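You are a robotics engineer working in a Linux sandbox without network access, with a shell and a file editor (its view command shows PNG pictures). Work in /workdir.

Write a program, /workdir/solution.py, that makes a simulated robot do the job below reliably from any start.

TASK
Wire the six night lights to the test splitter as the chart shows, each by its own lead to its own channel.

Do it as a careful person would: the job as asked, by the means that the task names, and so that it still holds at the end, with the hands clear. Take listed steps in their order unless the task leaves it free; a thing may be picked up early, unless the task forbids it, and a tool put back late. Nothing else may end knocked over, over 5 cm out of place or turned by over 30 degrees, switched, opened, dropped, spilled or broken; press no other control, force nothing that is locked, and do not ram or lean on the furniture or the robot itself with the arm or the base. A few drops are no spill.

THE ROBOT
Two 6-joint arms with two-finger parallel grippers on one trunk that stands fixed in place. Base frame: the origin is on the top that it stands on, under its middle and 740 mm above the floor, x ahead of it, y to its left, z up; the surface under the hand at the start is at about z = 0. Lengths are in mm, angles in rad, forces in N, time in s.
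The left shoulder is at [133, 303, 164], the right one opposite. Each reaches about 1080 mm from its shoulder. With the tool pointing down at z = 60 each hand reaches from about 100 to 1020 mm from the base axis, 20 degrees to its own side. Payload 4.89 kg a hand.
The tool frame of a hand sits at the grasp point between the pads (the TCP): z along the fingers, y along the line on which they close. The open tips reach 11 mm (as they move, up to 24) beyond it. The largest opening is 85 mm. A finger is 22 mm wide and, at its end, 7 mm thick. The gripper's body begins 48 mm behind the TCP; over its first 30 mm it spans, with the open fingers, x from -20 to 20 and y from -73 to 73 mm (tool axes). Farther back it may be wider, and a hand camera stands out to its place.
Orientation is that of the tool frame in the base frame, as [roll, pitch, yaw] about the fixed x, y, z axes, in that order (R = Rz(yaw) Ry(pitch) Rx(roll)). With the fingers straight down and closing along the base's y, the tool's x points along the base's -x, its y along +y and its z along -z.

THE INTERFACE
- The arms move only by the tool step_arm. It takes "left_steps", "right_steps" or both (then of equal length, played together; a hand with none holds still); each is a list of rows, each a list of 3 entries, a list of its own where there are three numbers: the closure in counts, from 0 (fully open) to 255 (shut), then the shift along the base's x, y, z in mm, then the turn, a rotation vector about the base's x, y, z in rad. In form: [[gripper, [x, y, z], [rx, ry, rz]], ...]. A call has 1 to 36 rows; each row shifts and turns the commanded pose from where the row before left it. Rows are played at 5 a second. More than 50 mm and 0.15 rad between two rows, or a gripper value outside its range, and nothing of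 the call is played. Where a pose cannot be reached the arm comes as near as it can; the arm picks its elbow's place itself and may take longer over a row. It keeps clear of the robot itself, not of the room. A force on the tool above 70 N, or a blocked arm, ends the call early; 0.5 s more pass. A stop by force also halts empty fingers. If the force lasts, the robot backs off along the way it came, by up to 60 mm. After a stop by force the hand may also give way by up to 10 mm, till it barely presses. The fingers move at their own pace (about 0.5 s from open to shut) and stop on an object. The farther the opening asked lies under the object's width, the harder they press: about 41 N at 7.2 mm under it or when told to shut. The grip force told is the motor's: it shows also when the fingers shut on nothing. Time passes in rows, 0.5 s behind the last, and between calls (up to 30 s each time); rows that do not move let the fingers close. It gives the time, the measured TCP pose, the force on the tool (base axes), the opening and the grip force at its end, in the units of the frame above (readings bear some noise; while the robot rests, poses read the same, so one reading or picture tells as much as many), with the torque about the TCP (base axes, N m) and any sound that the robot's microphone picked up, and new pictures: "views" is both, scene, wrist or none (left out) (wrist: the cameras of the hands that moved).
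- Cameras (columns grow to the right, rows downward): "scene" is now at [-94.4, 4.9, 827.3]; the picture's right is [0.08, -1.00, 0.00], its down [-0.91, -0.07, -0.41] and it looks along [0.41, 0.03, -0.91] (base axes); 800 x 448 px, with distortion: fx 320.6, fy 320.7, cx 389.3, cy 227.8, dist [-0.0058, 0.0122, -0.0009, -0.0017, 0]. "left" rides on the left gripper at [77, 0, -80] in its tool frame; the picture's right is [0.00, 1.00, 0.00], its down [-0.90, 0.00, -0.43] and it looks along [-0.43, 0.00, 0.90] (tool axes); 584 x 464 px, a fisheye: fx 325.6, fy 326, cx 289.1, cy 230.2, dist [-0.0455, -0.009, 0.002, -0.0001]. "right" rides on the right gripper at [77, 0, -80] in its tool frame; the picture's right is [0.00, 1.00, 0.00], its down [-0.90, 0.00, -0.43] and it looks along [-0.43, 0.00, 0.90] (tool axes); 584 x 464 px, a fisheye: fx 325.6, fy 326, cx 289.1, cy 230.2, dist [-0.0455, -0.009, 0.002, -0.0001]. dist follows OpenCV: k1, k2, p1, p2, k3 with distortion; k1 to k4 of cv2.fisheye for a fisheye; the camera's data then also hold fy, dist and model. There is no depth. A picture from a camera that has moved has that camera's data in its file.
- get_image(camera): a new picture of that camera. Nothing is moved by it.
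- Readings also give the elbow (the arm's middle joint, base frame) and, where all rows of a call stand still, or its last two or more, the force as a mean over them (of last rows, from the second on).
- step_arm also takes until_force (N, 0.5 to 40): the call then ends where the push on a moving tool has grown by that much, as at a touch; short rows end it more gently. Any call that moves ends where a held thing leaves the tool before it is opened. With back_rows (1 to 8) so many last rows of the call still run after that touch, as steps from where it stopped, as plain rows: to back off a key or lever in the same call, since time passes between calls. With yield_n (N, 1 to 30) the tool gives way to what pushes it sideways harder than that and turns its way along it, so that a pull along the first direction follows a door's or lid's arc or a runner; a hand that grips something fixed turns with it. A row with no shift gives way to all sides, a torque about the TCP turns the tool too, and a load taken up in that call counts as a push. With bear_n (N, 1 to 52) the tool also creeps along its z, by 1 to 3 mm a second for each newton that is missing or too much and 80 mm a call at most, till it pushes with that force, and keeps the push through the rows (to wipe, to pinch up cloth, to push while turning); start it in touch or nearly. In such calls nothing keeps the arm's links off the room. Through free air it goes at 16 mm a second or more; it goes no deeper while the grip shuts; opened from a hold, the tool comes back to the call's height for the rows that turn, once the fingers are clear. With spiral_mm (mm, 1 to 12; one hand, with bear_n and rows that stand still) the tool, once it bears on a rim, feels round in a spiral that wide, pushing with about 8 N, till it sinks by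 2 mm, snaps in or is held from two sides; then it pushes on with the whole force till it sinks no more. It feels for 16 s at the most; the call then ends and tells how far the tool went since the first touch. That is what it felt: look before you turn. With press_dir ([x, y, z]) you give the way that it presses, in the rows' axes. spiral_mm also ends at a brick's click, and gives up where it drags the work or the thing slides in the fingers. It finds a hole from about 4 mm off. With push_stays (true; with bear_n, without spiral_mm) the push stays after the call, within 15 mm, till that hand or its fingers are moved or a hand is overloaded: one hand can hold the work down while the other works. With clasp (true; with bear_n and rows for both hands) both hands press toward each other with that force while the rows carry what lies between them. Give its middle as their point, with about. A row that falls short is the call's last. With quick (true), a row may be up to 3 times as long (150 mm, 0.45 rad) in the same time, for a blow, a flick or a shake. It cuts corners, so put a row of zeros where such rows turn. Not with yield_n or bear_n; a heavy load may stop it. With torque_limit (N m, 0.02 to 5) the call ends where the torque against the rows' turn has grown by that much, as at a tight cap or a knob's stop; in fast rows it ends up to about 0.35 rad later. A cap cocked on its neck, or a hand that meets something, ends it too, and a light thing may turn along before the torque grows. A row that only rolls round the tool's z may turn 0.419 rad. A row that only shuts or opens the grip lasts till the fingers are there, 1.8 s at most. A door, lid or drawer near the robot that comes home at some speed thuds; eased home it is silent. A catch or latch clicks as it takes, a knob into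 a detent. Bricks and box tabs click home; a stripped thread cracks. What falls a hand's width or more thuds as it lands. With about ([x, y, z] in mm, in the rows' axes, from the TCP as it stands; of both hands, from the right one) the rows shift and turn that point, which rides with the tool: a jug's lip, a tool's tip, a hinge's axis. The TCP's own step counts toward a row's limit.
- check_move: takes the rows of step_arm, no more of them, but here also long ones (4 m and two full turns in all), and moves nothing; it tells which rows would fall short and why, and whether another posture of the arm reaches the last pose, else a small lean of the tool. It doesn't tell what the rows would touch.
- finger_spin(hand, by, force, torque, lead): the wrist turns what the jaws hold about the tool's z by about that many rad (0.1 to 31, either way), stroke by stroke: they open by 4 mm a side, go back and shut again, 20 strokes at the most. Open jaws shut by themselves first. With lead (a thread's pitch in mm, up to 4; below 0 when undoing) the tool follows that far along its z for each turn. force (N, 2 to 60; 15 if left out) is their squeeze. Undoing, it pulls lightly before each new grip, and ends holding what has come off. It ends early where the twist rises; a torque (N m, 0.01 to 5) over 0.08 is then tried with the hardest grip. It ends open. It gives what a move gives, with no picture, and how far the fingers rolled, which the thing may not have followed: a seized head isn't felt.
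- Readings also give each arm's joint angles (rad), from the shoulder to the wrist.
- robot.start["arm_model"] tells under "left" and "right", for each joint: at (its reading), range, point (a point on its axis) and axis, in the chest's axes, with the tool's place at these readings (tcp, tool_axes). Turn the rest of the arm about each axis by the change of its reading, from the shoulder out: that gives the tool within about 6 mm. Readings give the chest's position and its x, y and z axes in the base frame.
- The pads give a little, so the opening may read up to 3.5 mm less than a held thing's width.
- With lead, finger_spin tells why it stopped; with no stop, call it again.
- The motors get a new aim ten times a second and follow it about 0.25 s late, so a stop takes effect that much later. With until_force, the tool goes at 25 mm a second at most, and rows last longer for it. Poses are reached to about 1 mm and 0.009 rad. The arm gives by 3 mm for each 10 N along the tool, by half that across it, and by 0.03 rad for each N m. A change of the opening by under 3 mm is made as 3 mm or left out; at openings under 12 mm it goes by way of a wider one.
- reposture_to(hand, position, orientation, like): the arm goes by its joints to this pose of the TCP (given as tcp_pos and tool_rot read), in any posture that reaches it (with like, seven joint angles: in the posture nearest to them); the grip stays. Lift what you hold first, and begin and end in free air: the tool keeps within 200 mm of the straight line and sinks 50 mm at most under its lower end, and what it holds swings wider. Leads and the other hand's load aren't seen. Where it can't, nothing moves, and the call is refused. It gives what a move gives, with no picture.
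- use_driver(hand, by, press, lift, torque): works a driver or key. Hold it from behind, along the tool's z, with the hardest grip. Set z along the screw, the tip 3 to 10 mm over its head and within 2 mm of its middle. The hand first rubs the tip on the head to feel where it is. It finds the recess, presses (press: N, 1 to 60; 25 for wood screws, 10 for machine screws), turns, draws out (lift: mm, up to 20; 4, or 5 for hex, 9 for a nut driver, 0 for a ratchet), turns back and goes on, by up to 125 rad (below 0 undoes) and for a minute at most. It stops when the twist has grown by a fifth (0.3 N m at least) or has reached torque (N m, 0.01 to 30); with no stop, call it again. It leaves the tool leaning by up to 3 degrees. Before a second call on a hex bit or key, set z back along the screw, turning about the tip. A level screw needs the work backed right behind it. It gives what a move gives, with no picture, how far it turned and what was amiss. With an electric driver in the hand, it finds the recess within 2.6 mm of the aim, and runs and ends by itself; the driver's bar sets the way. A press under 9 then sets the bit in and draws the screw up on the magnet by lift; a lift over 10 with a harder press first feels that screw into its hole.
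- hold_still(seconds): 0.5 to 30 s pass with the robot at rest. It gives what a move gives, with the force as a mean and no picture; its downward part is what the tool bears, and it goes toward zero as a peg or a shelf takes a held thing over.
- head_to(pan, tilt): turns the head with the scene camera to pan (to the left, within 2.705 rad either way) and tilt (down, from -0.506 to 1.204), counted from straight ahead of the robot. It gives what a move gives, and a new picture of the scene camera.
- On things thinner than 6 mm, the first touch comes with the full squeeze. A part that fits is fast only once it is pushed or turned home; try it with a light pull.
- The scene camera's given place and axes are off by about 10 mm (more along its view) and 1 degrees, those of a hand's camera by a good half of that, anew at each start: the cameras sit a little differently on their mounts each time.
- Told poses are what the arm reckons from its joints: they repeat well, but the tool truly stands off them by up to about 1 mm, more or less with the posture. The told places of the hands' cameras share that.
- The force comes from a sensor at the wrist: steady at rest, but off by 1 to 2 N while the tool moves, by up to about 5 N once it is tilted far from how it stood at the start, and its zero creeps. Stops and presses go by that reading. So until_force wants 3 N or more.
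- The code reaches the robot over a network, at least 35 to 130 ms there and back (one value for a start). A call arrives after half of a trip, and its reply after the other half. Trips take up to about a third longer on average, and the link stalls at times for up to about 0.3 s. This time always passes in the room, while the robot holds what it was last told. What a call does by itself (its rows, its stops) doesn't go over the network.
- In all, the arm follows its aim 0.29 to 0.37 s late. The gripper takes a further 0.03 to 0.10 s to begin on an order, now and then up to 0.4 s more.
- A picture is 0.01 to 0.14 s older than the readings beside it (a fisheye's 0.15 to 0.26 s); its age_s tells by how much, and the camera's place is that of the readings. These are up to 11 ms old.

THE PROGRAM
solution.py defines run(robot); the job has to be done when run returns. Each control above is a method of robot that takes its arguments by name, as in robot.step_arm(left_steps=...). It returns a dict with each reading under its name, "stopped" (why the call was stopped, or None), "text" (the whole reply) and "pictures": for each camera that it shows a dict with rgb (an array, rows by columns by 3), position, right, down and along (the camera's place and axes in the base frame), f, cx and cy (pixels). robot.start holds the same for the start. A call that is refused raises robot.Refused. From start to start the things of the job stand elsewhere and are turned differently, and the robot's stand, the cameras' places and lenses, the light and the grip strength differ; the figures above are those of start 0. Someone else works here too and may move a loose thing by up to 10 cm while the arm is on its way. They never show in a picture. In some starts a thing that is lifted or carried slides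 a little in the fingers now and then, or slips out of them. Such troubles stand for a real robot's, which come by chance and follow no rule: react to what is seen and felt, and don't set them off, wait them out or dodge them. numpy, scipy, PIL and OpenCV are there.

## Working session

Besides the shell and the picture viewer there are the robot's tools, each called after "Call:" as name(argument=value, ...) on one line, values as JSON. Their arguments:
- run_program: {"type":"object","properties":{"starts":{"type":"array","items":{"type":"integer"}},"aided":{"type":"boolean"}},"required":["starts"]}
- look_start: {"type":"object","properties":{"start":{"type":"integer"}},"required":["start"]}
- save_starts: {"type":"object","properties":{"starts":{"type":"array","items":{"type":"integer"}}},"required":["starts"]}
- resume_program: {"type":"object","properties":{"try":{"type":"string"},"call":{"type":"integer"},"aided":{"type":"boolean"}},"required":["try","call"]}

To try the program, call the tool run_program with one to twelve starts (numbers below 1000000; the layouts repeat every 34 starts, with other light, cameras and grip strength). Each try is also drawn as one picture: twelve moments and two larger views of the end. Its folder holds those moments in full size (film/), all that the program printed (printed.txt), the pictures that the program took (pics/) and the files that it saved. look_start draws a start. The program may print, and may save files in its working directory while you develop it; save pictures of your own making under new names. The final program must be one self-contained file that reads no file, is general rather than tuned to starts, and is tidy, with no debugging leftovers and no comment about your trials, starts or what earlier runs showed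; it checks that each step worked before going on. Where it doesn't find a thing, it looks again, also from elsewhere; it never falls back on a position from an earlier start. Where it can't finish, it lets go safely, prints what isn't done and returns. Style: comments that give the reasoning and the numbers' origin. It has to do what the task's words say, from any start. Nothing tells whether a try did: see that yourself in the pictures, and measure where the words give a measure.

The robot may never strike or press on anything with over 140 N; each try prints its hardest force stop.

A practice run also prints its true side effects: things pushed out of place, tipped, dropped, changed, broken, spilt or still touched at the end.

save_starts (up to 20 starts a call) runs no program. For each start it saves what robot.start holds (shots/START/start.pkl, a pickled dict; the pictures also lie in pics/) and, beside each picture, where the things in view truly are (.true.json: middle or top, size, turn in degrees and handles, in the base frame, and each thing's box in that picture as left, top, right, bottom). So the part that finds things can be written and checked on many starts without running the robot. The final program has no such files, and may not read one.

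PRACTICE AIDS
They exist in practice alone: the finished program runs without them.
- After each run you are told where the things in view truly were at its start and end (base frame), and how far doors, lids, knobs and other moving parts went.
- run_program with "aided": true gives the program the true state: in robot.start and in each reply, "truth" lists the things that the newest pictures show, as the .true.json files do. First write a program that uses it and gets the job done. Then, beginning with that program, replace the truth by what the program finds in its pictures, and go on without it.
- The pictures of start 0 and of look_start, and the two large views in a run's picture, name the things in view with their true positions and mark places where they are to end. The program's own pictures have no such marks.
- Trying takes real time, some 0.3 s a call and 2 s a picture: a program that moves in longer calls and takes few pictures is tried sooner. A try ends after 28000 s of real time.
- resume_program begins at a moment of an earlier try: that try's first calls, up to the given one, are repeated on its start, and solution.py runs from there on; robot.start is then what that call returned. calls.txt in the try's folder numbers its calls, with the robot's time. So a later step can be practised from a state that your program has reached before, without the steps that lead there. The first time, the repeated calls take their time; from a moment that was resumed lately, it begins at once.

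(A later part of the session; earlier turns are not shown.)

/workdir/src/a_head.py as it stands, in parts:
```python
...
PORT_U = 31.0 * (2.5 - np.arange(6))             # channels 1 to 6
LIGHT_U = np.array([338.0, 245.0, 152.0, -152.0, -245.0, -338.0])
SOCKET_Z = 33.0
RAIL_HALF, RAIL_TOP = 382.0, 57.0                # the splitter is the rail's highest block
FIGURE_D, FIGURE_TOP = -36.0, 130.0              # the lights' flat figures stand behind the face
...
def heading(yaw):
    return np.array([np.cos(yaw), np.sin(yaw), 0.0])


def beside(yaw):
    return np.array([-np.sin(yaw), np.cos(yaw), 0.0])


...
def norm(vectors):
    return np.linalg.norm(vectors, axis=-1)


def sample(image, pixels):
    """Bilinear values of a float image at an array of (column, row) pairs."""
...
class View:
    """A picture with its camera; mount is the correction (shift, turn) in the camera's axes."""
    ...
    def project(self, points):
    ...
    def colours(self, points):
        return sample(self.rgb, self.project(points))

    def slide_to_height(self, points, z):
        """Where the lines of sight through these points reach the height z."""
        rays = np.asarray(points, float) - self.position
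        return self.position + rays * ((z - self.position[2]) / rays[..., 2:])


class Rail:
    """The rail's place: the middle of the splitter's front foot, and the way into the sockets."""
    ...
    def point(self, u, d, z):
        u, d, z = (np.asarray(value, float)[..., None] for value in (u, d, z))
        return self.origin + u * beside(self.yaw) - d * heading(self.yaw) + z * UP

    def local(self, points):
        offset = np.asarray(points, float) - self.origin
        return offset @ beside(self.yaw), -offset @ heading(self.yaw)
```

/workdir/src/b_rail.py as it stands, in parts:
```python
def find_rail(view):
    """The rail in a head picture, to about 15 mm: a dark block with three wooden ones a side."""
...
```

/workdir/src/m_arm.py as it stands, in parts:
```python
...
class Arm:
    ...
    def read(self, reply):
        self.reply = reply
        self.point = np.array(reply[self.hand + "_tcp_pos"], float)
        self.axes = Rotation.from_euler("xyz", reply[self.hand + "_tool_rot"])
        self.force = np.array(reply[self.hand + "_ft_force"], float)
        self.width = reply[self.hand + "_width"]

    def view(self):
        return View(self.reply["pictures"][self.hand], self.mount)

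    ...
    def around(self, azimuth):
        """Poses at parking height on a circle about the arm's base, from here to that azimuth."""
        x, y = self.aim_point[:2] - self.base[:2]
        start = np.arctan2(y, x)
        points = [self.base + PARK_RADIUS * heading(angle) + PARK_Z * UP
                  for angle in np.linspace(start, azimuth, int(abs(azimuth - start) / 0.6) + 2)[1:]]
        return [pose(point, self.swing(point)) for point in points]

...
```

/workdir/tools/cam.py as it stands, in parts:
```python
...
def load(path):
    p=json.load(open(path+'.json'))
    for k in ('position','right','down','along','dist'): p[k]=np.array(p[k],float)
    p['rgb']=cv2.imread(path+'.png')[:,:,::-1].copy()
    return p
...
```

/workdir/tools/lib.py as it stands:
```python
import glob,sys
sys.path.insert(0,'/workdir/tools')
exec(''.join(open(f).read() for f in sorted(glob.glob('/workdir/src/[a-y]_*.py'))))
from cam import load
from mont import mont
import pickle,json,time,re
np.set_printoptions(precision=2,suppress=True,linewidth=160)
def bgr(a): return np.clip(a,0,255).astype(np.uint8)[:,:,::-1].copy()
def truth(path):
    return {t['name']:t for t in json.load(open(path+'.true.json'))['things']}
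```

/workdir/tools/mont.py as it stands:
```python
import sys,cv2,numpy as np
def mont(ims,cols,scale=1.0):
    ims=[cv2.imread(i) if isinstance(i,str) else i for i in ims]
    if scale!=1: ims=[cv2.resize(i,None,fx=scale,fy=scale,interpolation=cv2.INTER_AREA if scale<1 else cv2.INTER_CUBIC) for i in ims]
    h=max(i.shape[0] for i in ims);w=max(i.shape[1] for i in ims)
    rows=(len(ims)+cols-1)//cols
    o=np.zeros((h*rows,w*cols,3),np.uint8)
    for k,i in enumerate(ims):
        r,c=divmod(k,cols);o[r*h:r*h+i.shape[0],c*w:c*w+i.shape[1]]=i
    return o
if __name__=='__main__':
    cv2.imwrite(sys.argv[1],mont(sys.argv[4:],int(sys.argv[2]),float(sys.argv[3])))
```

View /workdir/v/a.png

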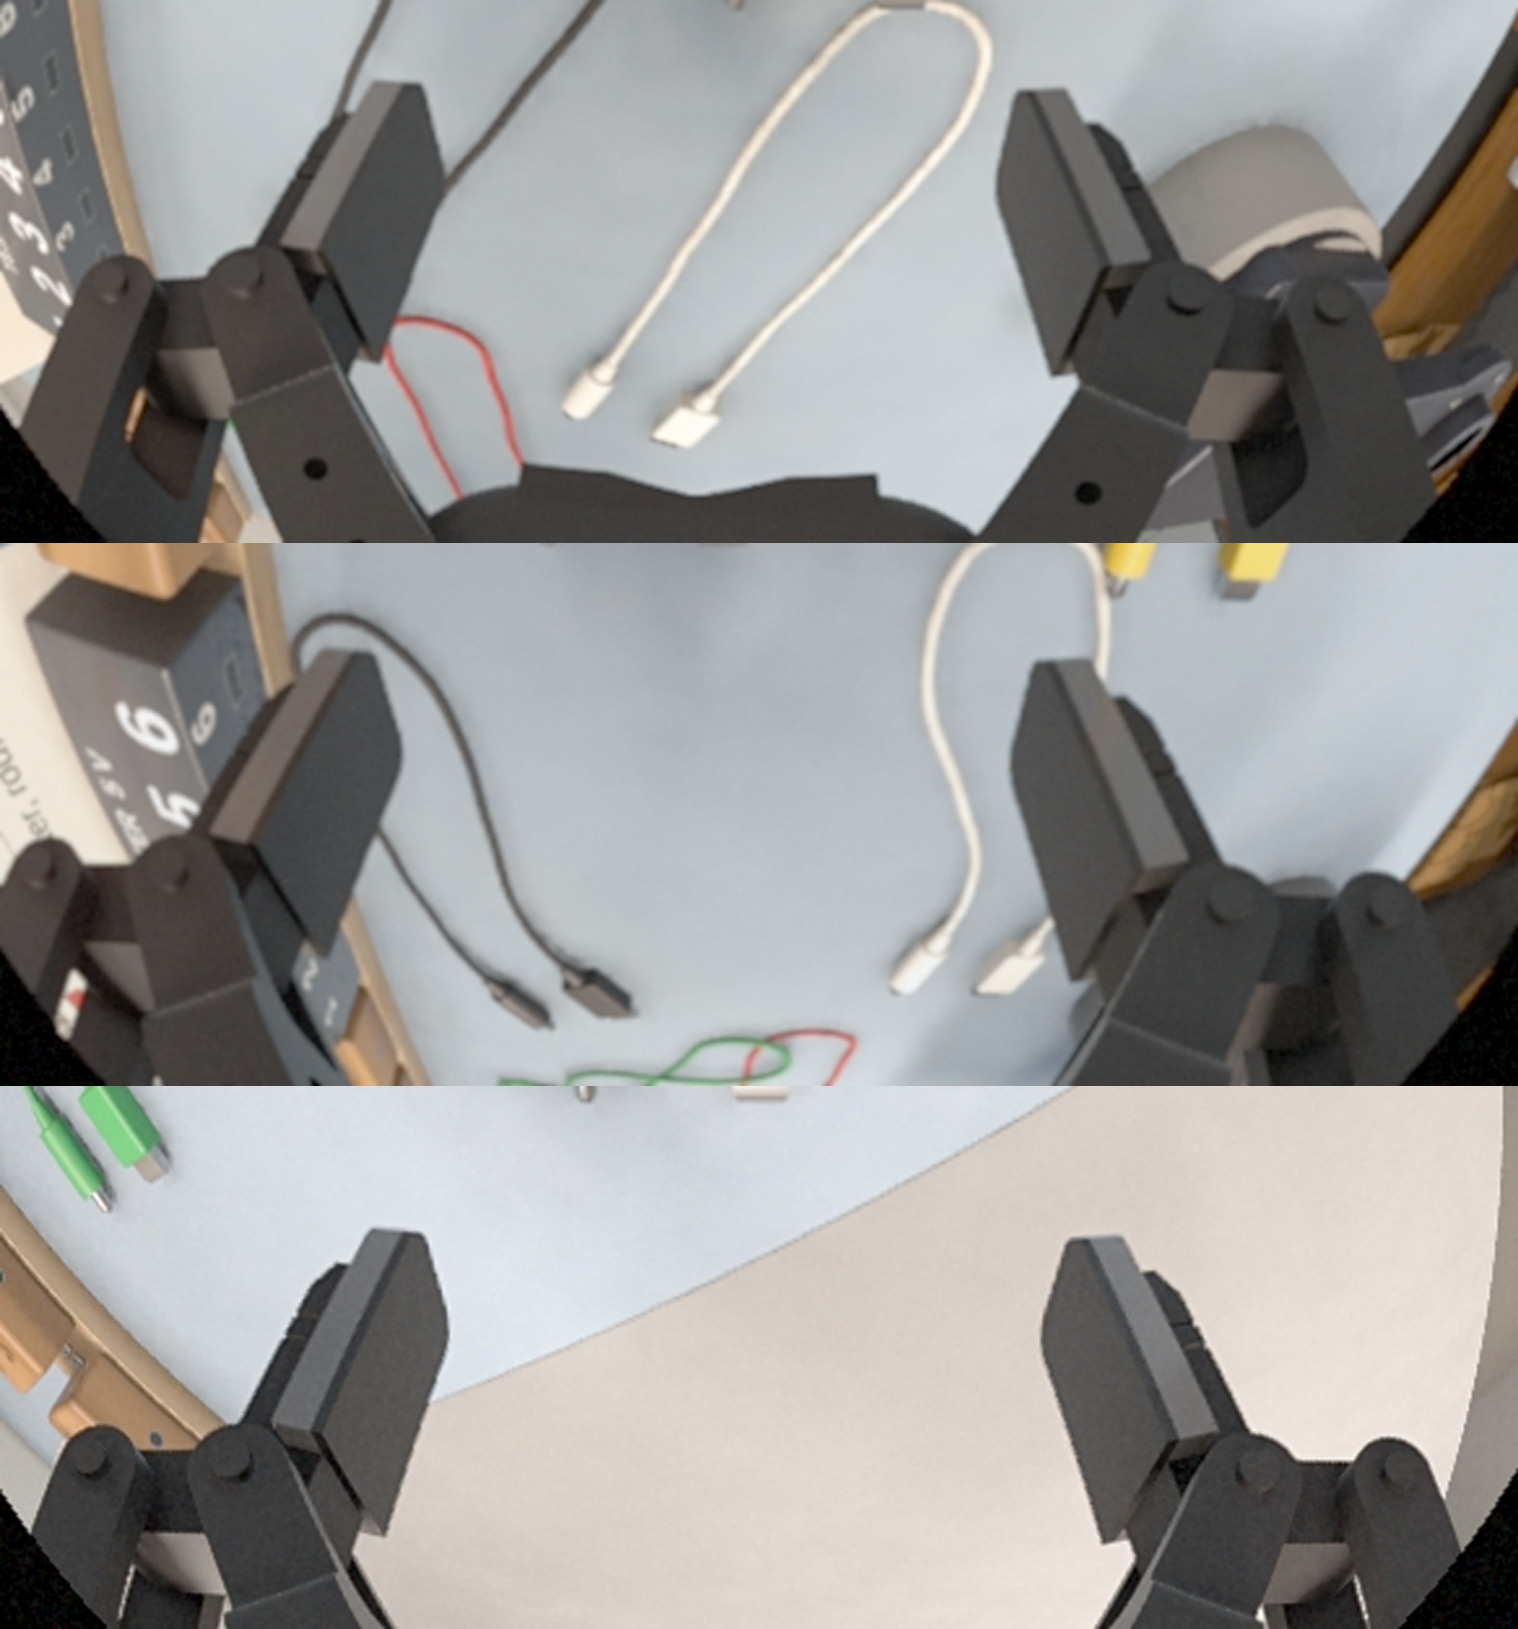

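```bash
cd /workdir && cat > src/c_mount.py <<'EOF'
# The four edges of an open finger's pad that the hand camera sees against the room (tool frame).
PAD_EDGES = np.array([[[11.0, 49.6, 2.0], [11.0, 49.6, 7.0]], [[9.5, 48.2, 10.3], [9.5, 44.0, 10.3]],
                      [[6.5, 42.6, 10.5], [-6.5, 42.6, 10.5]], [[-11.0, 42.6, 6.0], [-11.0, 42.6, -23.0]]])
PAD_MIDDLE = np.array([0.0, 46.0, -5.0])
MOUNT_SPREAD = np.array([4.0] * 3 + [0.007] * 3)  # how far a hand camera may sit off its told place


def outline_steps(grey, pixels, normals, reach):
    """How far along each normal the picture brightens fastest, and how fast."""
    steps = np.arange(-reach, reach + 0.01, 0.25)
    profile = sample(grey, pixels[:, None] + steps[:, None] * normals[:, None])
    slope = ndimage.gaussian_filter1d(profile, 3.0, axis=1, order=1, mode="nearest")
    peak = np.maximum(slope - 0.6 * slope.max(1, keepdims=True), 0) + 1e-9
    return peak @ steps / peak.sum(1), slope.max(1)


def find_mount(pictures, point, axes):
    """The hand camera's true seat, from where it sees its own open fingers.

    The fingers stay put in all of an arm's pictures, so each pixel's brightest value gives
    them a light ground.  point and axes are the tool's pose in the last picture.
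    """
    grey = np.max([np.asarray(picture["rgb"], np.float32).mean(-1) for picture in pictures], axis=0)
    edges = [np.linspace(*edge, int(norm(edge[1] - edge[0])) + 4) for edge in PAD_EDGES]
    local = np.concatenate([np.stack([line, line + (line[1] - line[0]) / 10, 0 * line + PAD_MIDDLE], 1)
                            for line in edges])
    outline = point + axes.apply(np.concatenate([local, local * [1, -1, 1]]).reshape(-1, 3)).reshape(-1, 3, 3)

    def seen(mount):
        pixels, ahead, middle = np.moveaxis(View(pictures[-1], mount).project(outline), 1, 0)
        normals = (ahead - pixels)[:, ::-1] * [1, -1] / norm(ahead - pixels)[:, None]
        return pixels, normals * np.sign(np.sum(normals * (pixels - middle), 1))[:, None]

    soft = np.sqrt(cv2.GaussianBlur(grey, (0, 0), 1.2))
    shifts = np.mgrid[-50:51:1.5, -50:51:1.5].reshape(2, -1).T
    guesses = []
    for along in np.arange(-14.0, 14.1, 1.5):
        pixels, normals = seen(np.array([0, 0, along, 0, 0, 0]))
        moved = pixels + shifts[:, None]
        contrast = np.minimum(sample(soft, moved + 2 * normals) - sample(soft, moved - 2 * normals), 3).mean(1)
        guesses.append((contrast.max(), along, pixels + shifts[contrast.argmax()], normals))
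    _, along, pixels, normals = max(guesses, key=lambda guess: guess[0])
    mount = np.array([0, 0, along, 0, 0, 0])
    for reach in (5.0, 3.0, 2.5):
        steps, strength = outline_steps(grey, pixels, normals, reach)
        found, weights = pixels + steps[:, None] * normals, np.clip(strength / 2, 0, 1)

        def misses(trial):
            return weights * np.sum((seen(trial)[0] - found) * normals, 1)

        # Neighbouring edge points err together, so a pixel's miss counts as only one spread.
        mount = least_squares(lambda trial: np.concatenate([np.arctan(misses(trial)), trial / MOUNT_SPREAD]),
                              mount, x_scale=MOUNT_SPREAD).x
        pixels, normals = seen(mount)
    return mount, np.mean((weights > 0.5) & (np.abs(misses(mount)) < 0.7))


EOF
cat > /tmp/fm.py <<'EOF'
exec(open('/workdir/tools/lib.py').read())
D=[];ims=[]
for s in range(34):
    st=pickle.load(open(f'shots/{s}/start.pkl','rb'))
    for h in ('left','right'):
        p=st['pictures'][h];pt=np.array(st[h+'_tcp_pos']);ax=Rotation.from_euler('xyz',st[h+'_tool_rot'])
        t=time.time();m,q=find_mount([p],pt,ax)
        D.append((p,pt,ax,m,q))
M=np.array([d[3] for d in D]);M[:,3:]*=57.3
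print(time.time()-t,'mean',M.mean(0),'sd',M.std(0));print(np.array([d[4] for d in D]))
print(M[1],np.load('v/h0.npy')*[1,1,1,57.3,57.3,57.3])
pickle.dump(D,open('v/D.pkl','wb'))
# residual per point
edges=[np.linspace(*e,12) for e in PAD_EDGES]
R=[]
for p,pt,ax,m,q in D:
    v=View(p,m);g=v.rgb.mean(-1);r=[]
    for sg in (1,-1):
        for e in edges:
            px=v.project(pt+ax.apply(e*[1,sg,1]));t=np.gradient(px,axis=0);n=t[:,::-1]*[1,-1]/norm(t)[:,None]
            mid=v.project(pt+ax.apply(PAD_MIDDLE*[1,sg,1]));n*=np.sign(np.sum(n*(px-mid),1))[:,None]
            s,w=outline_steps(g,px,n,3);s[w<1.5]=np.nan;r.append(s)
    R.append(r)
R=np.array(R);print(np.nanmedian(R,0));print(np.nanmedian(abs(R-np.nanmedian(R,0)),0).mean(1))
EOF
python3 /tmp/fm.py
```

```text
0.31035566329956055 mean [-0.44  1.68 -0.97  0.55  0.06 -0.02] sd [2.93 3.51 6.63 0.17 0.22 0.31]
[0.76 0.8  0.87 0.89 0.95 0.89 0.89 0.78 0.8  0.89 0.83 0.82 0.85 0.88 0.87 0.75 0.81 0.85 0.96 0.95 0.73 0.81 0.87 1.   0.95 0.98 0.82 0.92 0.78 0.89 0.89
 0.72 0.81 0.75 0.87 0.76 0.85 0.71 0.97 0.99 0.84 0.83 0.93 0.86 0.74 0.75 0.86 0.68 0.92 0.92 0.86 0.81 0.8  0.94 0.92 0.91 0.9  0.89 0.78 0.88 0.91 0.86
 0.87 0.86 0.76 0.74 0.76 0.87]
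[1.3  0.55 2.51 0.71 0.29 0.07] [ 1.09 -0.8   3.19  0.18  0.56 -0.1 ]
[[-0.66 -0.64 -0.62 -0.59 -0.6  -0.62 -0.6  -0.57 -0.55 -0.53 -0.52 -0.61]
 [-0.48 -0.48 -0.48 -0.48 -0.5  -0.56 -0.76 -0.79 -0.74 -0.68 -0.71 -0.7 ]
 [ 0.23  0.21  0.27  0.24  0.31  0.29  0.27  0.33  0.34  0.32  0.38  0.28]
 [-0.54 -0.51 -0.48 -0.43 -0.4  -0.36 -0.34 -0.32 -0.28 -0.18 -0.2  -0.13]
 [-0.61 -0.57 -0.54 -0.52 -0.54 -0.48 -0.5  -0.53 -0.55 -0.49 -0.52 -0.5 ]
 [-0.44 -0.44 -0.42 -0.43 -0.47 -0.56 -0.76 -0.78 -0.66 -0.58 -0.52 -0.49]
 [ 0.26  0.24  0.25  0.28  0.28  0.27  0.3   0.34  0.31  0.31  0.31  0.17]
 [-0.66 -0.54 -0.49 -0.48 -0.43 -0.39 -0.33 -0.32 -0.21 -0.12 -0.14 -0.07]]
[0.16 0.22 0.1  0.1  0.19 0.21 0.1  0.12]
```

```bash
cd /workdir && cat > /tmp/fm2.py <<'EOF'
exec(open('/workdir/tools/lib.py').read())
from scipy.sparse import lil_matrix
D=pickle.load(open('v/D.pkl','rb'))
print(np.sort([d[3][2] for d in D]))
def lines(E): 
    return np.concatenate([np.linspace(*(e*[1,sg,1]),10) for sg in (1,-1) for e in E])
obs=[]
for p,pt,ax,m,q in D:
    v=View(p,m);g=v.rgb.mean(-1);o=[]
    for sg in (1,-1):
        for e in PAD_EDGES:
            px=v.project(pt+ax.apply(np.linspace(*(e*[1,sg,1]),10)));t=np.gradient(px,axis=0);n=t[:,::-1]*[1,-1]/norm(t)[:,None]
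            mid=v.project(pt+ax.apply(PAD_MIDDLE*[1,sg,1]));n*=np.sign(np.sum(n*(px-mid),1))[:,None]
            s,w=outline_steps(g,px,n,3);o.append(np.c_[px+s[:,None]*n,n,w>1.5])
    v.picture=None
    q=dict(p);q['rgb']=np.zeros((1,1,3))
    obs.append((q,pt,ax.as_matrix(),np.concatenate(o)))
def model(a):
    E=PAD_EDGES.copy()
    E[0,:,1]+=a[0:2];E[1,:,2]+=a[2:4];E[2,:,1]+=a[4:6];E[3,:,1]+=a[6:8];E[3,:,0]+=a[8];E[2,:,2]+=a[9];E[0,:,0]+=a[10]
    return E
def f(x):
    L=lines(model(x[:11]));r=[]
    for i,(p,pt,R,o) in enumerate(obs):
        m=x[11+6*i:17+6*i];px=View(p,m).project(pt+L@R.T)
        r.append(np.arctan(2*o[:,4]*np.sum((px-o[:,:2])*o[:,2:4],1)));r.append(m/[3.3,3.3,6.5,.007,.007,.007])
    r.append(x[:11]/1.0)
    return np.concatenate(r)
S=lil_matrix((86*68+11,11+6*68));S[:,:11]=1
for i in range(68): S[86*i:86*i+86,11+6*i:17+6*i]=1
x0=np.r_[np.zeros(11),np.concatenate([d[3] for d in D])]
r=least_squares(f,x0,jac_sparsity=S,x_scale=np.r_[np.ones(11)*.3,np.tile([1,1,1,.005,.005,.005],68)],max_nfev=40)
print(r.x[:11]);print(model(r.x[:11]).round(2).tolist())
M=r.x[11:].reshape(-1,6)*[1,1,1,57.3,57.3,57.3];print(M.mean(0),M.std(0),M[1]);print(np.median(abs(r.fun))/2)
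EOF
python3 /tmp/fm2.py
```

```text
[-13.12 -12.51 -11.89 -11.81 -10.2  -10.09  -9.9   -9.43  -9.23  -8.99  -8.93  -8.08  -8.06  -7.51  -6.83  -6.82  -6.39  -5.71  -5.43  -5.29  -5.25  -4.99
  -4.11  -4.01  -3.86  -3.83  -3.21  -2.93  -2.53  -2.28  -2.08  -1.76  -0.87  -0.78  -0.65  -0.58  -0.53  -0.27  -0.14  -0.01   0.22   0.7    0.83   1.33
   2.12   2.17   2.32   2.38   2.51   2.94   2.95   3.28   4.27   4.54   4.83   6.04   6.24   6.71   7.43   7.7    8.45   8.99   9.04   9.75  10.52  10.78
  12.08  13.53]
[-0.64 -0.66 -0.08 -0.17  0.05  0.07 -0.14 -0.19  0.28  1.37 -0.02]
[[[10.98, 48.96, 2.0], [10.98, 48.94, 7.0]], [[9.5, 48.2, 10.22], [9.5, 44.0, 10.13]], [[6.5, 42.65, 11.87], [-6.5, 42.67, 11.87]], [[-10.72, 42.46, 6.0], [-10.72, 42.41, -23.0]]]
[-0.45  0.63  0.42 -0.02  0.07 -0.03] [2.94 3.42 6.7  0.21 0.26 0.36] [ 0.75 -0.38  3.81  0.23  0.51 -0.08]
0.08997393366689745
```

```bash
cd /workdir && python3 - <<'EOF'
s=open('src/c_mount.py').read()
a=s.index('PAD_EDGES =');b=s.index('PAD_MIDDLE =')
s=s[:a]+'''PAD_EDGES = np.array([[[11.0, 48.95, 2.0], [11.0, 48.95, 7.0]], [[9.5, 48.2, 10.2], [9.5, 44.0, 10.15]],
                      [[6.5, 42.65, 11.85], [-6.5, 42.65, 11.85]], [[-10.7, 42.45, 6.0], [-10.7, 42.4, -23.0]]])
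'''+s[b:]
s=s.replace("np.array([4.0] * 3 + [0.007] * 3)  # how far a hand camera may sit off its told place","np.array([3.3, 3.3, 6.6, 0.007, 0.007, 0.007])   # of a hand camera about its told place")
s=s.replace("np.arange(-14.0, 14.1, 1.5)","np.arange(-21.0, 21.1, 1.5)")
s=s.replace("""        # Neighbouring edge points err together, so a pixel's miss counts as only one spread.
        mount = least_squares(lambda trial: np.concatenate([np.arctan(misses(trial)), trial / MOUNT_SPREAD]),""","""        # Neighbouring edge points err together, so each counts as good to only half a pixel.
        mount = least_squares(lambda trial: np.concatenate([np.arctan(2 * misses(trial)), trial / MOUNT_SPREAD]),""")
open('src/c_mount.py','w').write(s)
EOF
cat >> tools/lib.py <<'EOF'
def toolpose(p):
    """tool pose from a hand picture's told camera pose"""
    Rc=np.column_stack([p['right'],p['down'],p['along']]);a=np.arctan2(.4306,.9026)
    C=np.array([[0,1,0],[-np.cos(a),0,-np.sin(a)],[-np.sin(a),0,np.cos(a)]]).T
    R=Rotation.from_matrix(Rc@C.T);return p['position']-R.apply([77,0,-80]),R
def pics(run,h): return [f[:-4] for f in sorted(glob.glob(f'/workdir/runs/{run}/pics/*_{h}.png'))]
_M={}
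def mount(run,h):
    if (run,h) not in _M:
        P=[load(f) for f in pics(run,h)[:2]];_M[run,h]=find_mount(P,*toolpose(P[-1]))
    return _M[run,h][0]
EOF
cat > /tmp/f.py <<'EOF'
exec(open('/workdir/tools/lib.py').read())
H=pickle.load(open('v/H.pkl','rb'))
ims=[]
for s in (2,5,7,13,16,26):
    run=f'008_start{s}'
    rail=find_rail(View(load(f'runs/{run}/pics/005_scene')))[1]
    for h,k,u0 in (('right',3,-250),('right',4,0),('left',2,280)):
        m=mount(run,h)
        if k!=4: print(s,h,m*[1,1,1,57.3,57.3,57.3],_M[run,h][1])
        v=View(load(pics(run,h)[k]),m)
        u,z=np.meshgrid(np.arange(u0+150,u0-150,-.5),np.arange(90,-30,-.5))
        ims.append(bgr(255*(v.colours(rail.point(u,0,z))/255)**.7))
cv2.imwrite('v/a.png',mont(ims,3))
EOF
python3 /tmp/f.py
```

```text
2 right [-0.58 -2.42  0.9  -0.06 -0.07 -0.4 ] 0.9850746268656716
2 left [-4.36 -1.4  -3.97  0.23 -0.87 -0.16] 1.0
5 right [ 4.36 -3.89 -8.66  0.22  0.45 -0.18] 0.9850746268656716
5 left [ 3.82  2.46  6.83 -0.02  0.19  0.45] 0.9552238805970149
7 right [ 6.26 -0.01 11.01  0.17  0.36 -0.28] 0.9402985074626866
7 left [ 2.23  7.31  1.7   0.04 -0.18  0.12] 0.9925373134328358
13 right [ 1.23 -2.41 -3.77 -0.3  -0.04  0.11] 0.9925373134328358
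13 left [-0.32 -5.    9.39  0.26  0.49 -0.67] 0.9626865671641791
16 right [ 3.5   1.03 -2.15  0.06  0.71 -0.48] 0.9925373134328358
16 left [-3.98 -3.68  5.75  0.2  -0.25 -0.16] 0.9925373134328358
26 right [-2.63  1.12 -5.39 -0.33  0.13  0.01] 1.0
26 left [-0.99  4.41  3.23 -0.26 -0.48 -0.65] 0.9029850746268657
```

View /workdir/v/a.png

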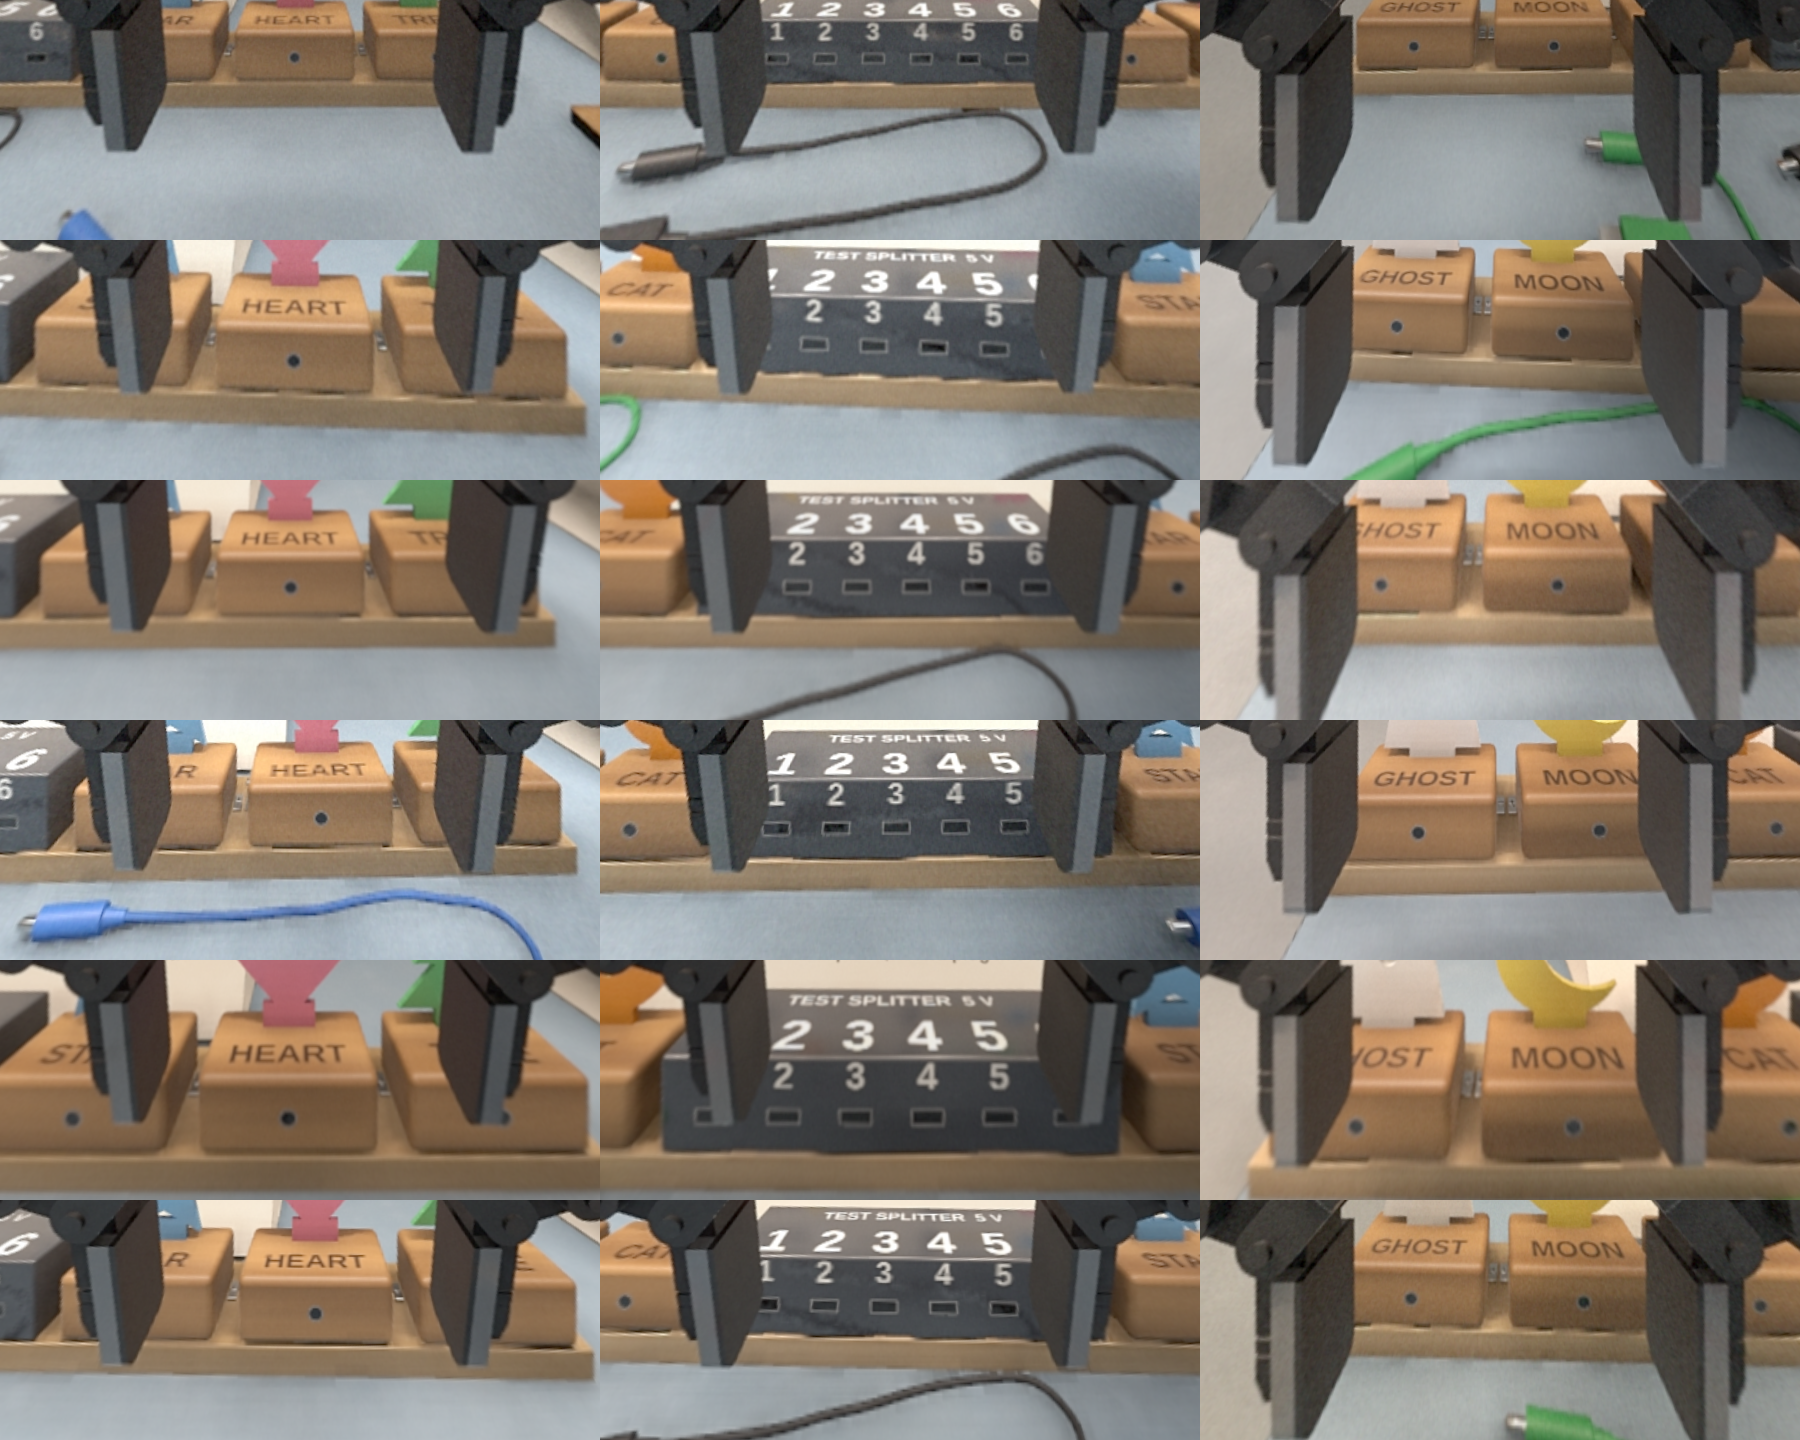

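```bash
cd /workdir && python3 - <<'EOF'
s=open('src/a_head.py').read()
s=s.replace('''SOCKET_Z = 33.0
''','''SOCKET_U, SOCKET_Z = np.concatenate([PORT_U, LIGHT_U]), 33.0
''')
s=s.replace('''        return offset @ beside(self.yaw), -offset @ heading(self.yaw)
''','''        return offset @ beside(self.yaw), -offset @ heading(self.yaw)

    def moved(self, u, d, turn=0.0):
        return Rail(*self.point(u, d, 0)[:2], self.yaw + turn)
''')
open('src/a_head.py','w').write(s)
EOF
cat > src/d_sockets.py <<'EOF'
FACE_STEP = 0.4           # mm a pixel when the rail's face is unrolled


def socket_pattern(flat):
    """A socket as seen from the front: a dark hole, a thin light rim, and the face around."""
    u, z = np.meshgrid(np.arange(-22, 23) if flat else np.arange(-13, 14), np.arange(-13, 14))
    u, z = np.abs(u) * FACE_STEP, np.abs(z) * FACE_STEP
    outside = np.maximum(u - 7.0, z - 3.0) if flat else np.hypot(u, z) - 3.0
    rim, hole = np.exp(-(outside / 0.7) ** 2), np.clip(-outside / 0.8, 0, 1)
    return (rim - 0.3 * hole if flat else 0.4 * rim - hole).astype(np.float32)


def face_match(view, rail, u, z, flat):
    """How much each place of the face, on the grid u by z, looks like a socket's middle."""
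    pattern = socket_pattern(flat)
    u, z = (line[0] + FACE_STEP * (np.arange(len(line) + size - 1) - size // 2)
            for line, size in ((u, pattern.shape[1]), (z, pattern.shape[0])))
    grey = view.colours(rail.point(u[None], 0, z[:, None])).mean(-1)
    return cv2.matchTemplate(grey, pattern, cv2.TM_CCOEFF_NORMED)


def find_socket(view, rail, socket, reach):
    """A socket's middle, if it shows within reach of where the rail has it."""
    steps = np.arange(-reach, reach, FACE_STEP)
    match = face_match(view, rail, SOCKET_U[socket] + steps, SOCKET_Z + steps, socket < 6)
    if match.max() < 0.6:
        return None
    row, column = ndimage.center_of_mass(np.maximum(match - 0.85 * match.max(), 0))
    on_face = rail.point(SOCKET_U[socket] + FACE_STEP * column - reach, 0, SOCKET_Z + FACE_STEP * row - reach)
    return view.slide_to_height(on_face, SOCKET_Z)


def fit_rail(view, rough):
    """The rail to under 1 mm, from all the sockets in a hand picture; None if too few show.

    The ports alone would fit one place along as well, so a light's socket has to be among them.
    """
    u, z = np.arange(-420, 420, FACE_STEP), np.arange(SOCKET_Z - 24, SOCKET_Z + 24, FACE_STEP)
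    trials = np.mgrid[-40:40:1.0, -5:5:1.0, -0.08:0.08:0.004].reshape(3, -1, 1)
    best = (-np.inf, None)
    for depth in np.arange(-50, 51, 10):
        plane = rough.moved(0, depth)
        eye_u, eye_d = plane.local(view.position)
        socket_d = trials[1] + trials[2] * SOCKET_U
        stretch = eye_d / (eye_d - socket_d)      # along the line of sight, onto the unrolled plane
        pixels = np.stack([eye_u + stretch * (trials[0] + SOCKET_U - eye_u) - u[0],
                           view.position[2] + stretch * (SOCKET_Z - view.position[2]) - z[0]], -1) / FACE_STEP
        score = sum(np.maximum(sample(face_match(view, plane, u, z, flat), pixels[:, part]) - 0.3, 0).sum(1)
                    for flat, part in ((True, slice(6)), (False, slice(6, 12))))
        if score.max() > best[0]:
            best = (score.max(), plane.moved(*trials[:, score.argmax(), 0]))
    rail = best[1]
    for reach in (3.0, 2.0):
        found = {socket: point for socket in range(12)
                 if (point := find_socket(view, rail, socket, reach)) is not None}
        if len(found) < 5 or max(found) < 6:
            return None
        points = np.array(list(found.values()))
        weights = (150 / norm(points - view.position)[:, None]) ** 2
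        rail = Rail(*least_squares(
            lambda place: (weights * (Rail(*place).point(SOCKET_U[list(found)], 0, SOCKET_Z) - points)).ravel(),
            [*rail.origin[:2], rail.yaw], loss="soft_l1", f_scale=0.3).x)
    return rail


EOF
cat > /tmp/f.py <<'EOF'
exec(open('/workdir/tools/lib.py').read())
RA={}
for s in (2,5,7,13,16,26):
    run=f'008_start{s}'
    rough=find_rail(View(load(f'runs/{run}/pics/005_scene')))[1]
    v=View(load(pics(run,'right')[4]),mount(run,'right'))
    t=time.time();rail=fit_rail(v,rough);RA[s]=rail
    print(s,rough.origin,rail.origin,round(np.degrees(rail.yaw),2),round(time.time()-t,1))
    for h in ('right','left'):
        for f in pics(run,h)[1:]:
            v=View(load(f),mount(run,h));o=[]
            if v.position[2]>200 or abs(toolpose(v.picture)[1].apply([-1,0,0])[1])>.3: continue
            for k in range(12):
                p=find_socket(v,rail,k,4)
                if p is not None:
                    u,d=rail.local(p);st=np.arange(-4,4,.4)
                    o.append(f'{k}:{u-SOCKET_U[k]:+.2f},{d:+.1f}({face_match(v,rail,SOCKET_U[k]+st,33+st,k<6).max():.2f})')
            print('   ',f[-9:],' '.join(o))
pickle.dump({s:(*r.origin[:2],r.yaw) for s,r in RA.items()},open('v/RA.pkl','wb'))
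EOF
python3 /tmp/f.py
```

```text
2 [396. 330.   0.] [441.86 332.38   0.  ] -0.17 0.8
    012_right 2:-3.63,-0.2(0.64) 4:-3.49,-0.4(0.65) 10:-3.16,-1.9(0.85)
    014_right 0:-0.50,+0.1(0.79) 1:-0.39,-0.1(0.89) 2:-0.35,-0.2(0.87) 3:-0.04,+0.3(0.83) 4:+0.47,+0.1(0.82) 5:+0.72,-0.1(0.85) 7:-0.21,+0.1(0.68) 8:-0.52,-0.0(0.81) 9:+1.98,-0.0(0.83) 10:+3.69,+0.2(0.68)
    018_right 7:-2.35,+0.1(0.70) 8:-2.34,-0.2(0.82) 9:+0.12,-1.1(0.83) 10:+1.50,-1.4(0.77)
    /032_left 0:+0.73,-0.8(0.68) 1:+1.31,-0.9(0.76) 2:+1.97,-0.9(0.76) 3:+2.01,-1.0(0.61) 6:-2.56,+0.5(0.84) 7:-1.42,-0.1(0.86)
    /034_left 6:+0.43,+1.5(0.82) 8:+5.26,+1.7(0.76)
5 [439.44 331.46   0.  ] [444.51 329.99   0.  ] -0.2 0.7
    012_right 1:-3.62,+1.0(0.67) 2:-2.82,+0.7(0.71) 3:-2.52,+0.7(0.75) 4:-1.87,+0.4(0.73) 5:-1.94,+0.6(0.69) 10:-0.14,-0.3(0.83)
    014_right 1:-0.21,+0.0(0.87) 2:-0.15,+0.0(0.85) 3:-0.05,-0.1(0.82) 4:+0.14,-0.1(0.86) 7:-0.56,+0.1(0.63) 8:-0.34,+0.1(0.81) 9:+0.98,+0.2(0.82) 10:+1.68,+0.0(0.72)
    018_right 7:-5.20,+1.6(0.67) 8:-2.99,+1.3(0.80) 9:+1.46,+1.2(0.79)
    /032_left 0:+6.92,+3.7(0.77) 1:+8.08,+3.9(0.79) 6:+0.97,+2.3(0.80) 7:+2.15,+2.6(0.83)
    /034_left 6:+0.20,+3.0(0.80) 8:+3.77,+2.5(0.78)
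7 [438. 327.   0.] [442.99 334.04   0.  ] -0.14 0.8
    012_right 
    014_right 1:-0.51,+0.2(0.86) 2:-0.24,+0.0(0.89) 3:-0.12,-0.2(0.85) 4:+0.20,-0.2(0.79) 5:+0.73,+0.2(0.80) 8:-0.50,-0.0(0.79) 9:+2.04,+0.1(0.81) 10:+3.69,+0.1(0.70)
    018_right 3:-3.70,-0.3(0.70) 8:-4.30,+0.3(0.60) 9:-2.98,-1.0(0.81)
    /031_left 6:-3.38,+0.9(0.82) 7:-1.62,+0.9(0.83)
    /033_left 6:-2.78,+2.4(0.85) 8:+3.05,+1.9(0.77)
13 [387.42 396.25   0.  ] [391.81 382.69   0.  ] -0.3 0.7
    012_right 10:-2.70,-3.2(0.83)
    014_right 0:-0.57,+0.1(0.81) 1:-0.11,+0.1(0.87) 2:+0.01,-0.0(0.90) 3:+0.59,-0.0(0.86) 4:+1.13,+0.0(0.87) 7:-0.63,-0.0(0.74) 8:-0.70,-0.2(0.77) 9:+3.47,+0.0(0.81)
    018_right 2:-2.69,+0.6(0.86) 5:-0.12,+0.5(0.78) 8:-4.74,+0.8(0.70) 9:+2.03,+0.4(0.83)
    /029_left 0:+2.37,-0.6(0.70) 6:-3.18,-0.4(0.83) 7:-1.81,-0.6(0.86) 8:+0.25,-0.6(0.83)
    /031_left 7:-0.86,+0.3(0.83) 8:+1.84,-0.1(0.74)
16 [417.  78.   0.] [394.61  82.6    0.  ] -0.21 0.8
    012_right 3:-5.82,+1.2(0.65) 4:-5.23,+0.9(0.68) 5:-4.84,+0.7(0.67) 9:-4.20,+0.4(0.79) 10:-3.66,-0.3(0.83) 11:-3.46,-0.6(0.72)
    014_right 1:-0.15,-0.0(0.88) 2:-0.15,+0.1(0.84) 3:-0.18,+0.1(0.83) 4:-0.03,-0.1(0.85) 8:+0.91,-0.1(0.78) 9:+1.58,-0.0(0.82)
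    017_right 0:+0.64,+0.3(0.83) 1:+1.20,+0.4(0.77) 2:+1.99,+0.5(0.71) 3:+2.63,+0.4(0.67) 6:+0.79,+0.4(0.82) 7:-0.16,+0.4(0.84) 8:-0.03,+0.4(0.83)
    019_right 0:-4.62,+1.0(0.84) 1:-4.41,+1.0(0.85) 4:-3.75,+0.2(0.85) 5:-3.71,-0.1(0.89) 8:-5.63,+1.5(0.81) 9:-2.84,-0.4(0.83)
    /037_left 0:+4.52,+2.6(0.68) 1:+5.89,+2.6(0.67) 6:-2.81,+2.9(0.83) 7:-0.73,+2.7(0.77) 8:+1.63,+2.4(0.79)
    /039_left 6:-2.57,+3.0(0.81) 7:-0.38,+2.4(0.80) 8:+1.93,+1.9(0.76)
26 [388.92  89.79   0.  ] [393.63  83.1    0.  ] -0.4 0.8
    012_right 
    014_right 0:-0.52,-0.1(0.64) 1:-0.38,+0.1(0.91) 2:-0.21,+0.0(0.87) 3:+0.15,+0.1(0.90) 4:+0.45,-0.1(0.84) 7:+0.26,+0.2(0.73) 8:-0.19,-0.2(0.80) 9:+2.54,-0.0(0.82)
    017_right 0:+1.41,+2.4(0.82) 1:+2.19,+2.5(0.87) 2:+3.10,+2.5(0.79) 3:+3.97,+2.4(0.72) 4:+4.77,+2.2(0.76) 6:-1.47,+3.1(0.79) 7:-1.15,+2.8(0.84) 8:+0.11,+2.8(0.79)
    019_right 5:-4.40,-0.8(0.68) 9:-4.25,-1.5(0.83)
    /035_left 0:+2.60,+3.8(0.63) 1:+4.17,+4.0(0.68) 6:-3.71,+4.1(0.81) 7:-1.92,+3.9(0.81) 8:+0.55,+3.9(0.80)
    /037_left 6:-3.36,+3.3(0.78) 8:-0.67,+2.0(0.79)
```

```bash
cd /workdir && cat > /tmp/f.py <<'EOF'
exec(open('/workdir/tools/lib.py').read())
import collections
S=collections.defaultdict(list)
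for s in (2,5,7,13,16,26):
    run=f'008_start{s}'
    T=json.load(open(f'runs/{run}/T.json'))
    for h in ('right','left'):
        for f in pics(run,h)[1:]:
            v=View(load(f),mount(run,h))
            for n,t in T.items():
                if 'plug' not in n: continue
                c=np.array(t['centre']);px=v.project(c)
                if not(40<px[0]<540 and 15<px[1]<270): continue
                g=np.mgrid[-30:31:1,-30:31:1].reshape(2,-1).T
                col=np.log(v.colours(c+np.c_[g,0*g[:,0]])+6)
                bg=np.median(col,0)
                df=ndimage.uniform_filter((col-bg).reshape(61,61,3),(5,5,1))
                k=norm(df)[24:37,24:37];i,j=np.unravel_index(k.argmax(),k.shape)
                d=df[24+i,24+j]
                S[n].append([d.mean(),d[0]-d[1],d[2]-d[1],bg[0]-bg[1],bg[2]-bg[1],bg.mean()])
for n in sorted(S):
    a=np.array(S[n]);print(f'{n:20s}',len(a),*[np.percentile(a[:,k],[3,50,97]) for k in range(3)])
a=np.concatenate(list(S.values()));print(np.percentile(a[:,3:],[0,50,100],axis=0))
ims=[]
for s,h,k in ((2,'right',2),(7,'right',2),(7,'left',1),(13,'right',1),(16,'right',8),(5,'right',8)):
    run=f'008_start{s}';v=View(load(pics(run,h)[k]),mount(run,h))
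    L=np.log(cv2.GaussianBlur(v.rgb,(0,0),.8)+6);bg=np.median(L[60:200,150:450].reshape(-1,3),0);L=L-bg
    ims.append(np.hstack([bgr(v.rgb),bgr(np.repeat(128+250*(L[...,0]-L[...,1])[...,None],3,-1)),bgr(np.repeat(128+250*(L[...,2]-L[...,1])[...,None],3,-1))])[:290])
cv2.imwrite('v/a.png',mont(ims,1))
EOF
python3 /tmp/f.py
```

```text
black flat plug      34 [-1.3  -0.8  -0.56] [0.01 0.1  0.15] [-0.1  -0.07  0.01]
black round plug     32 [-1.4  -1.13 -0.82] [0.03 0.08 0.13] [-0.08 -0.05  0.  ]
blue flat plug       36 [-0.63 -0.28 -0.1 ] [-0.4  -0.28 -0.1 ] [0.23 0.37 0.43]
blue round plug      33 [-0.8  -0.49 -0.3 ] [-0.46 -0.37 -0.24] [0.3  0.42 0.49]
red flat plug        13 [-0.83 -0.3  -0.22] [0.15 0.7  1.09] [-0.19 -0.13 -0.02]
red round plug       17 [-0.81 -0.63 -0.1 ] [0.36 0.99 1.14] [-0.18 -0.14 -0.03]
white flat plug      24 [0.26 0.4  0.59] [0.02 0.05 0.11] [-0.12 -0.05  0.02]
white round plug     29 [-0.37  0.35  0.49] [0.02 0.06 0.13] [-0.12 -0.05 -0.01]
yellow flat plug     25 [-0.54 -0.16  0.12] [0.01 0.18 0.33] [-1.54 -0.74  0.01]
yellow round plug    26 [-0.51 -0.17 -0.02] [0.14 0.28 0.36] [-1.38 -1.19 -0.31]
[[-0.25 -0.17  3.68]
 [-0.05  0.03  5.01]
 [ 0.12  0.26  5.43]]
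```

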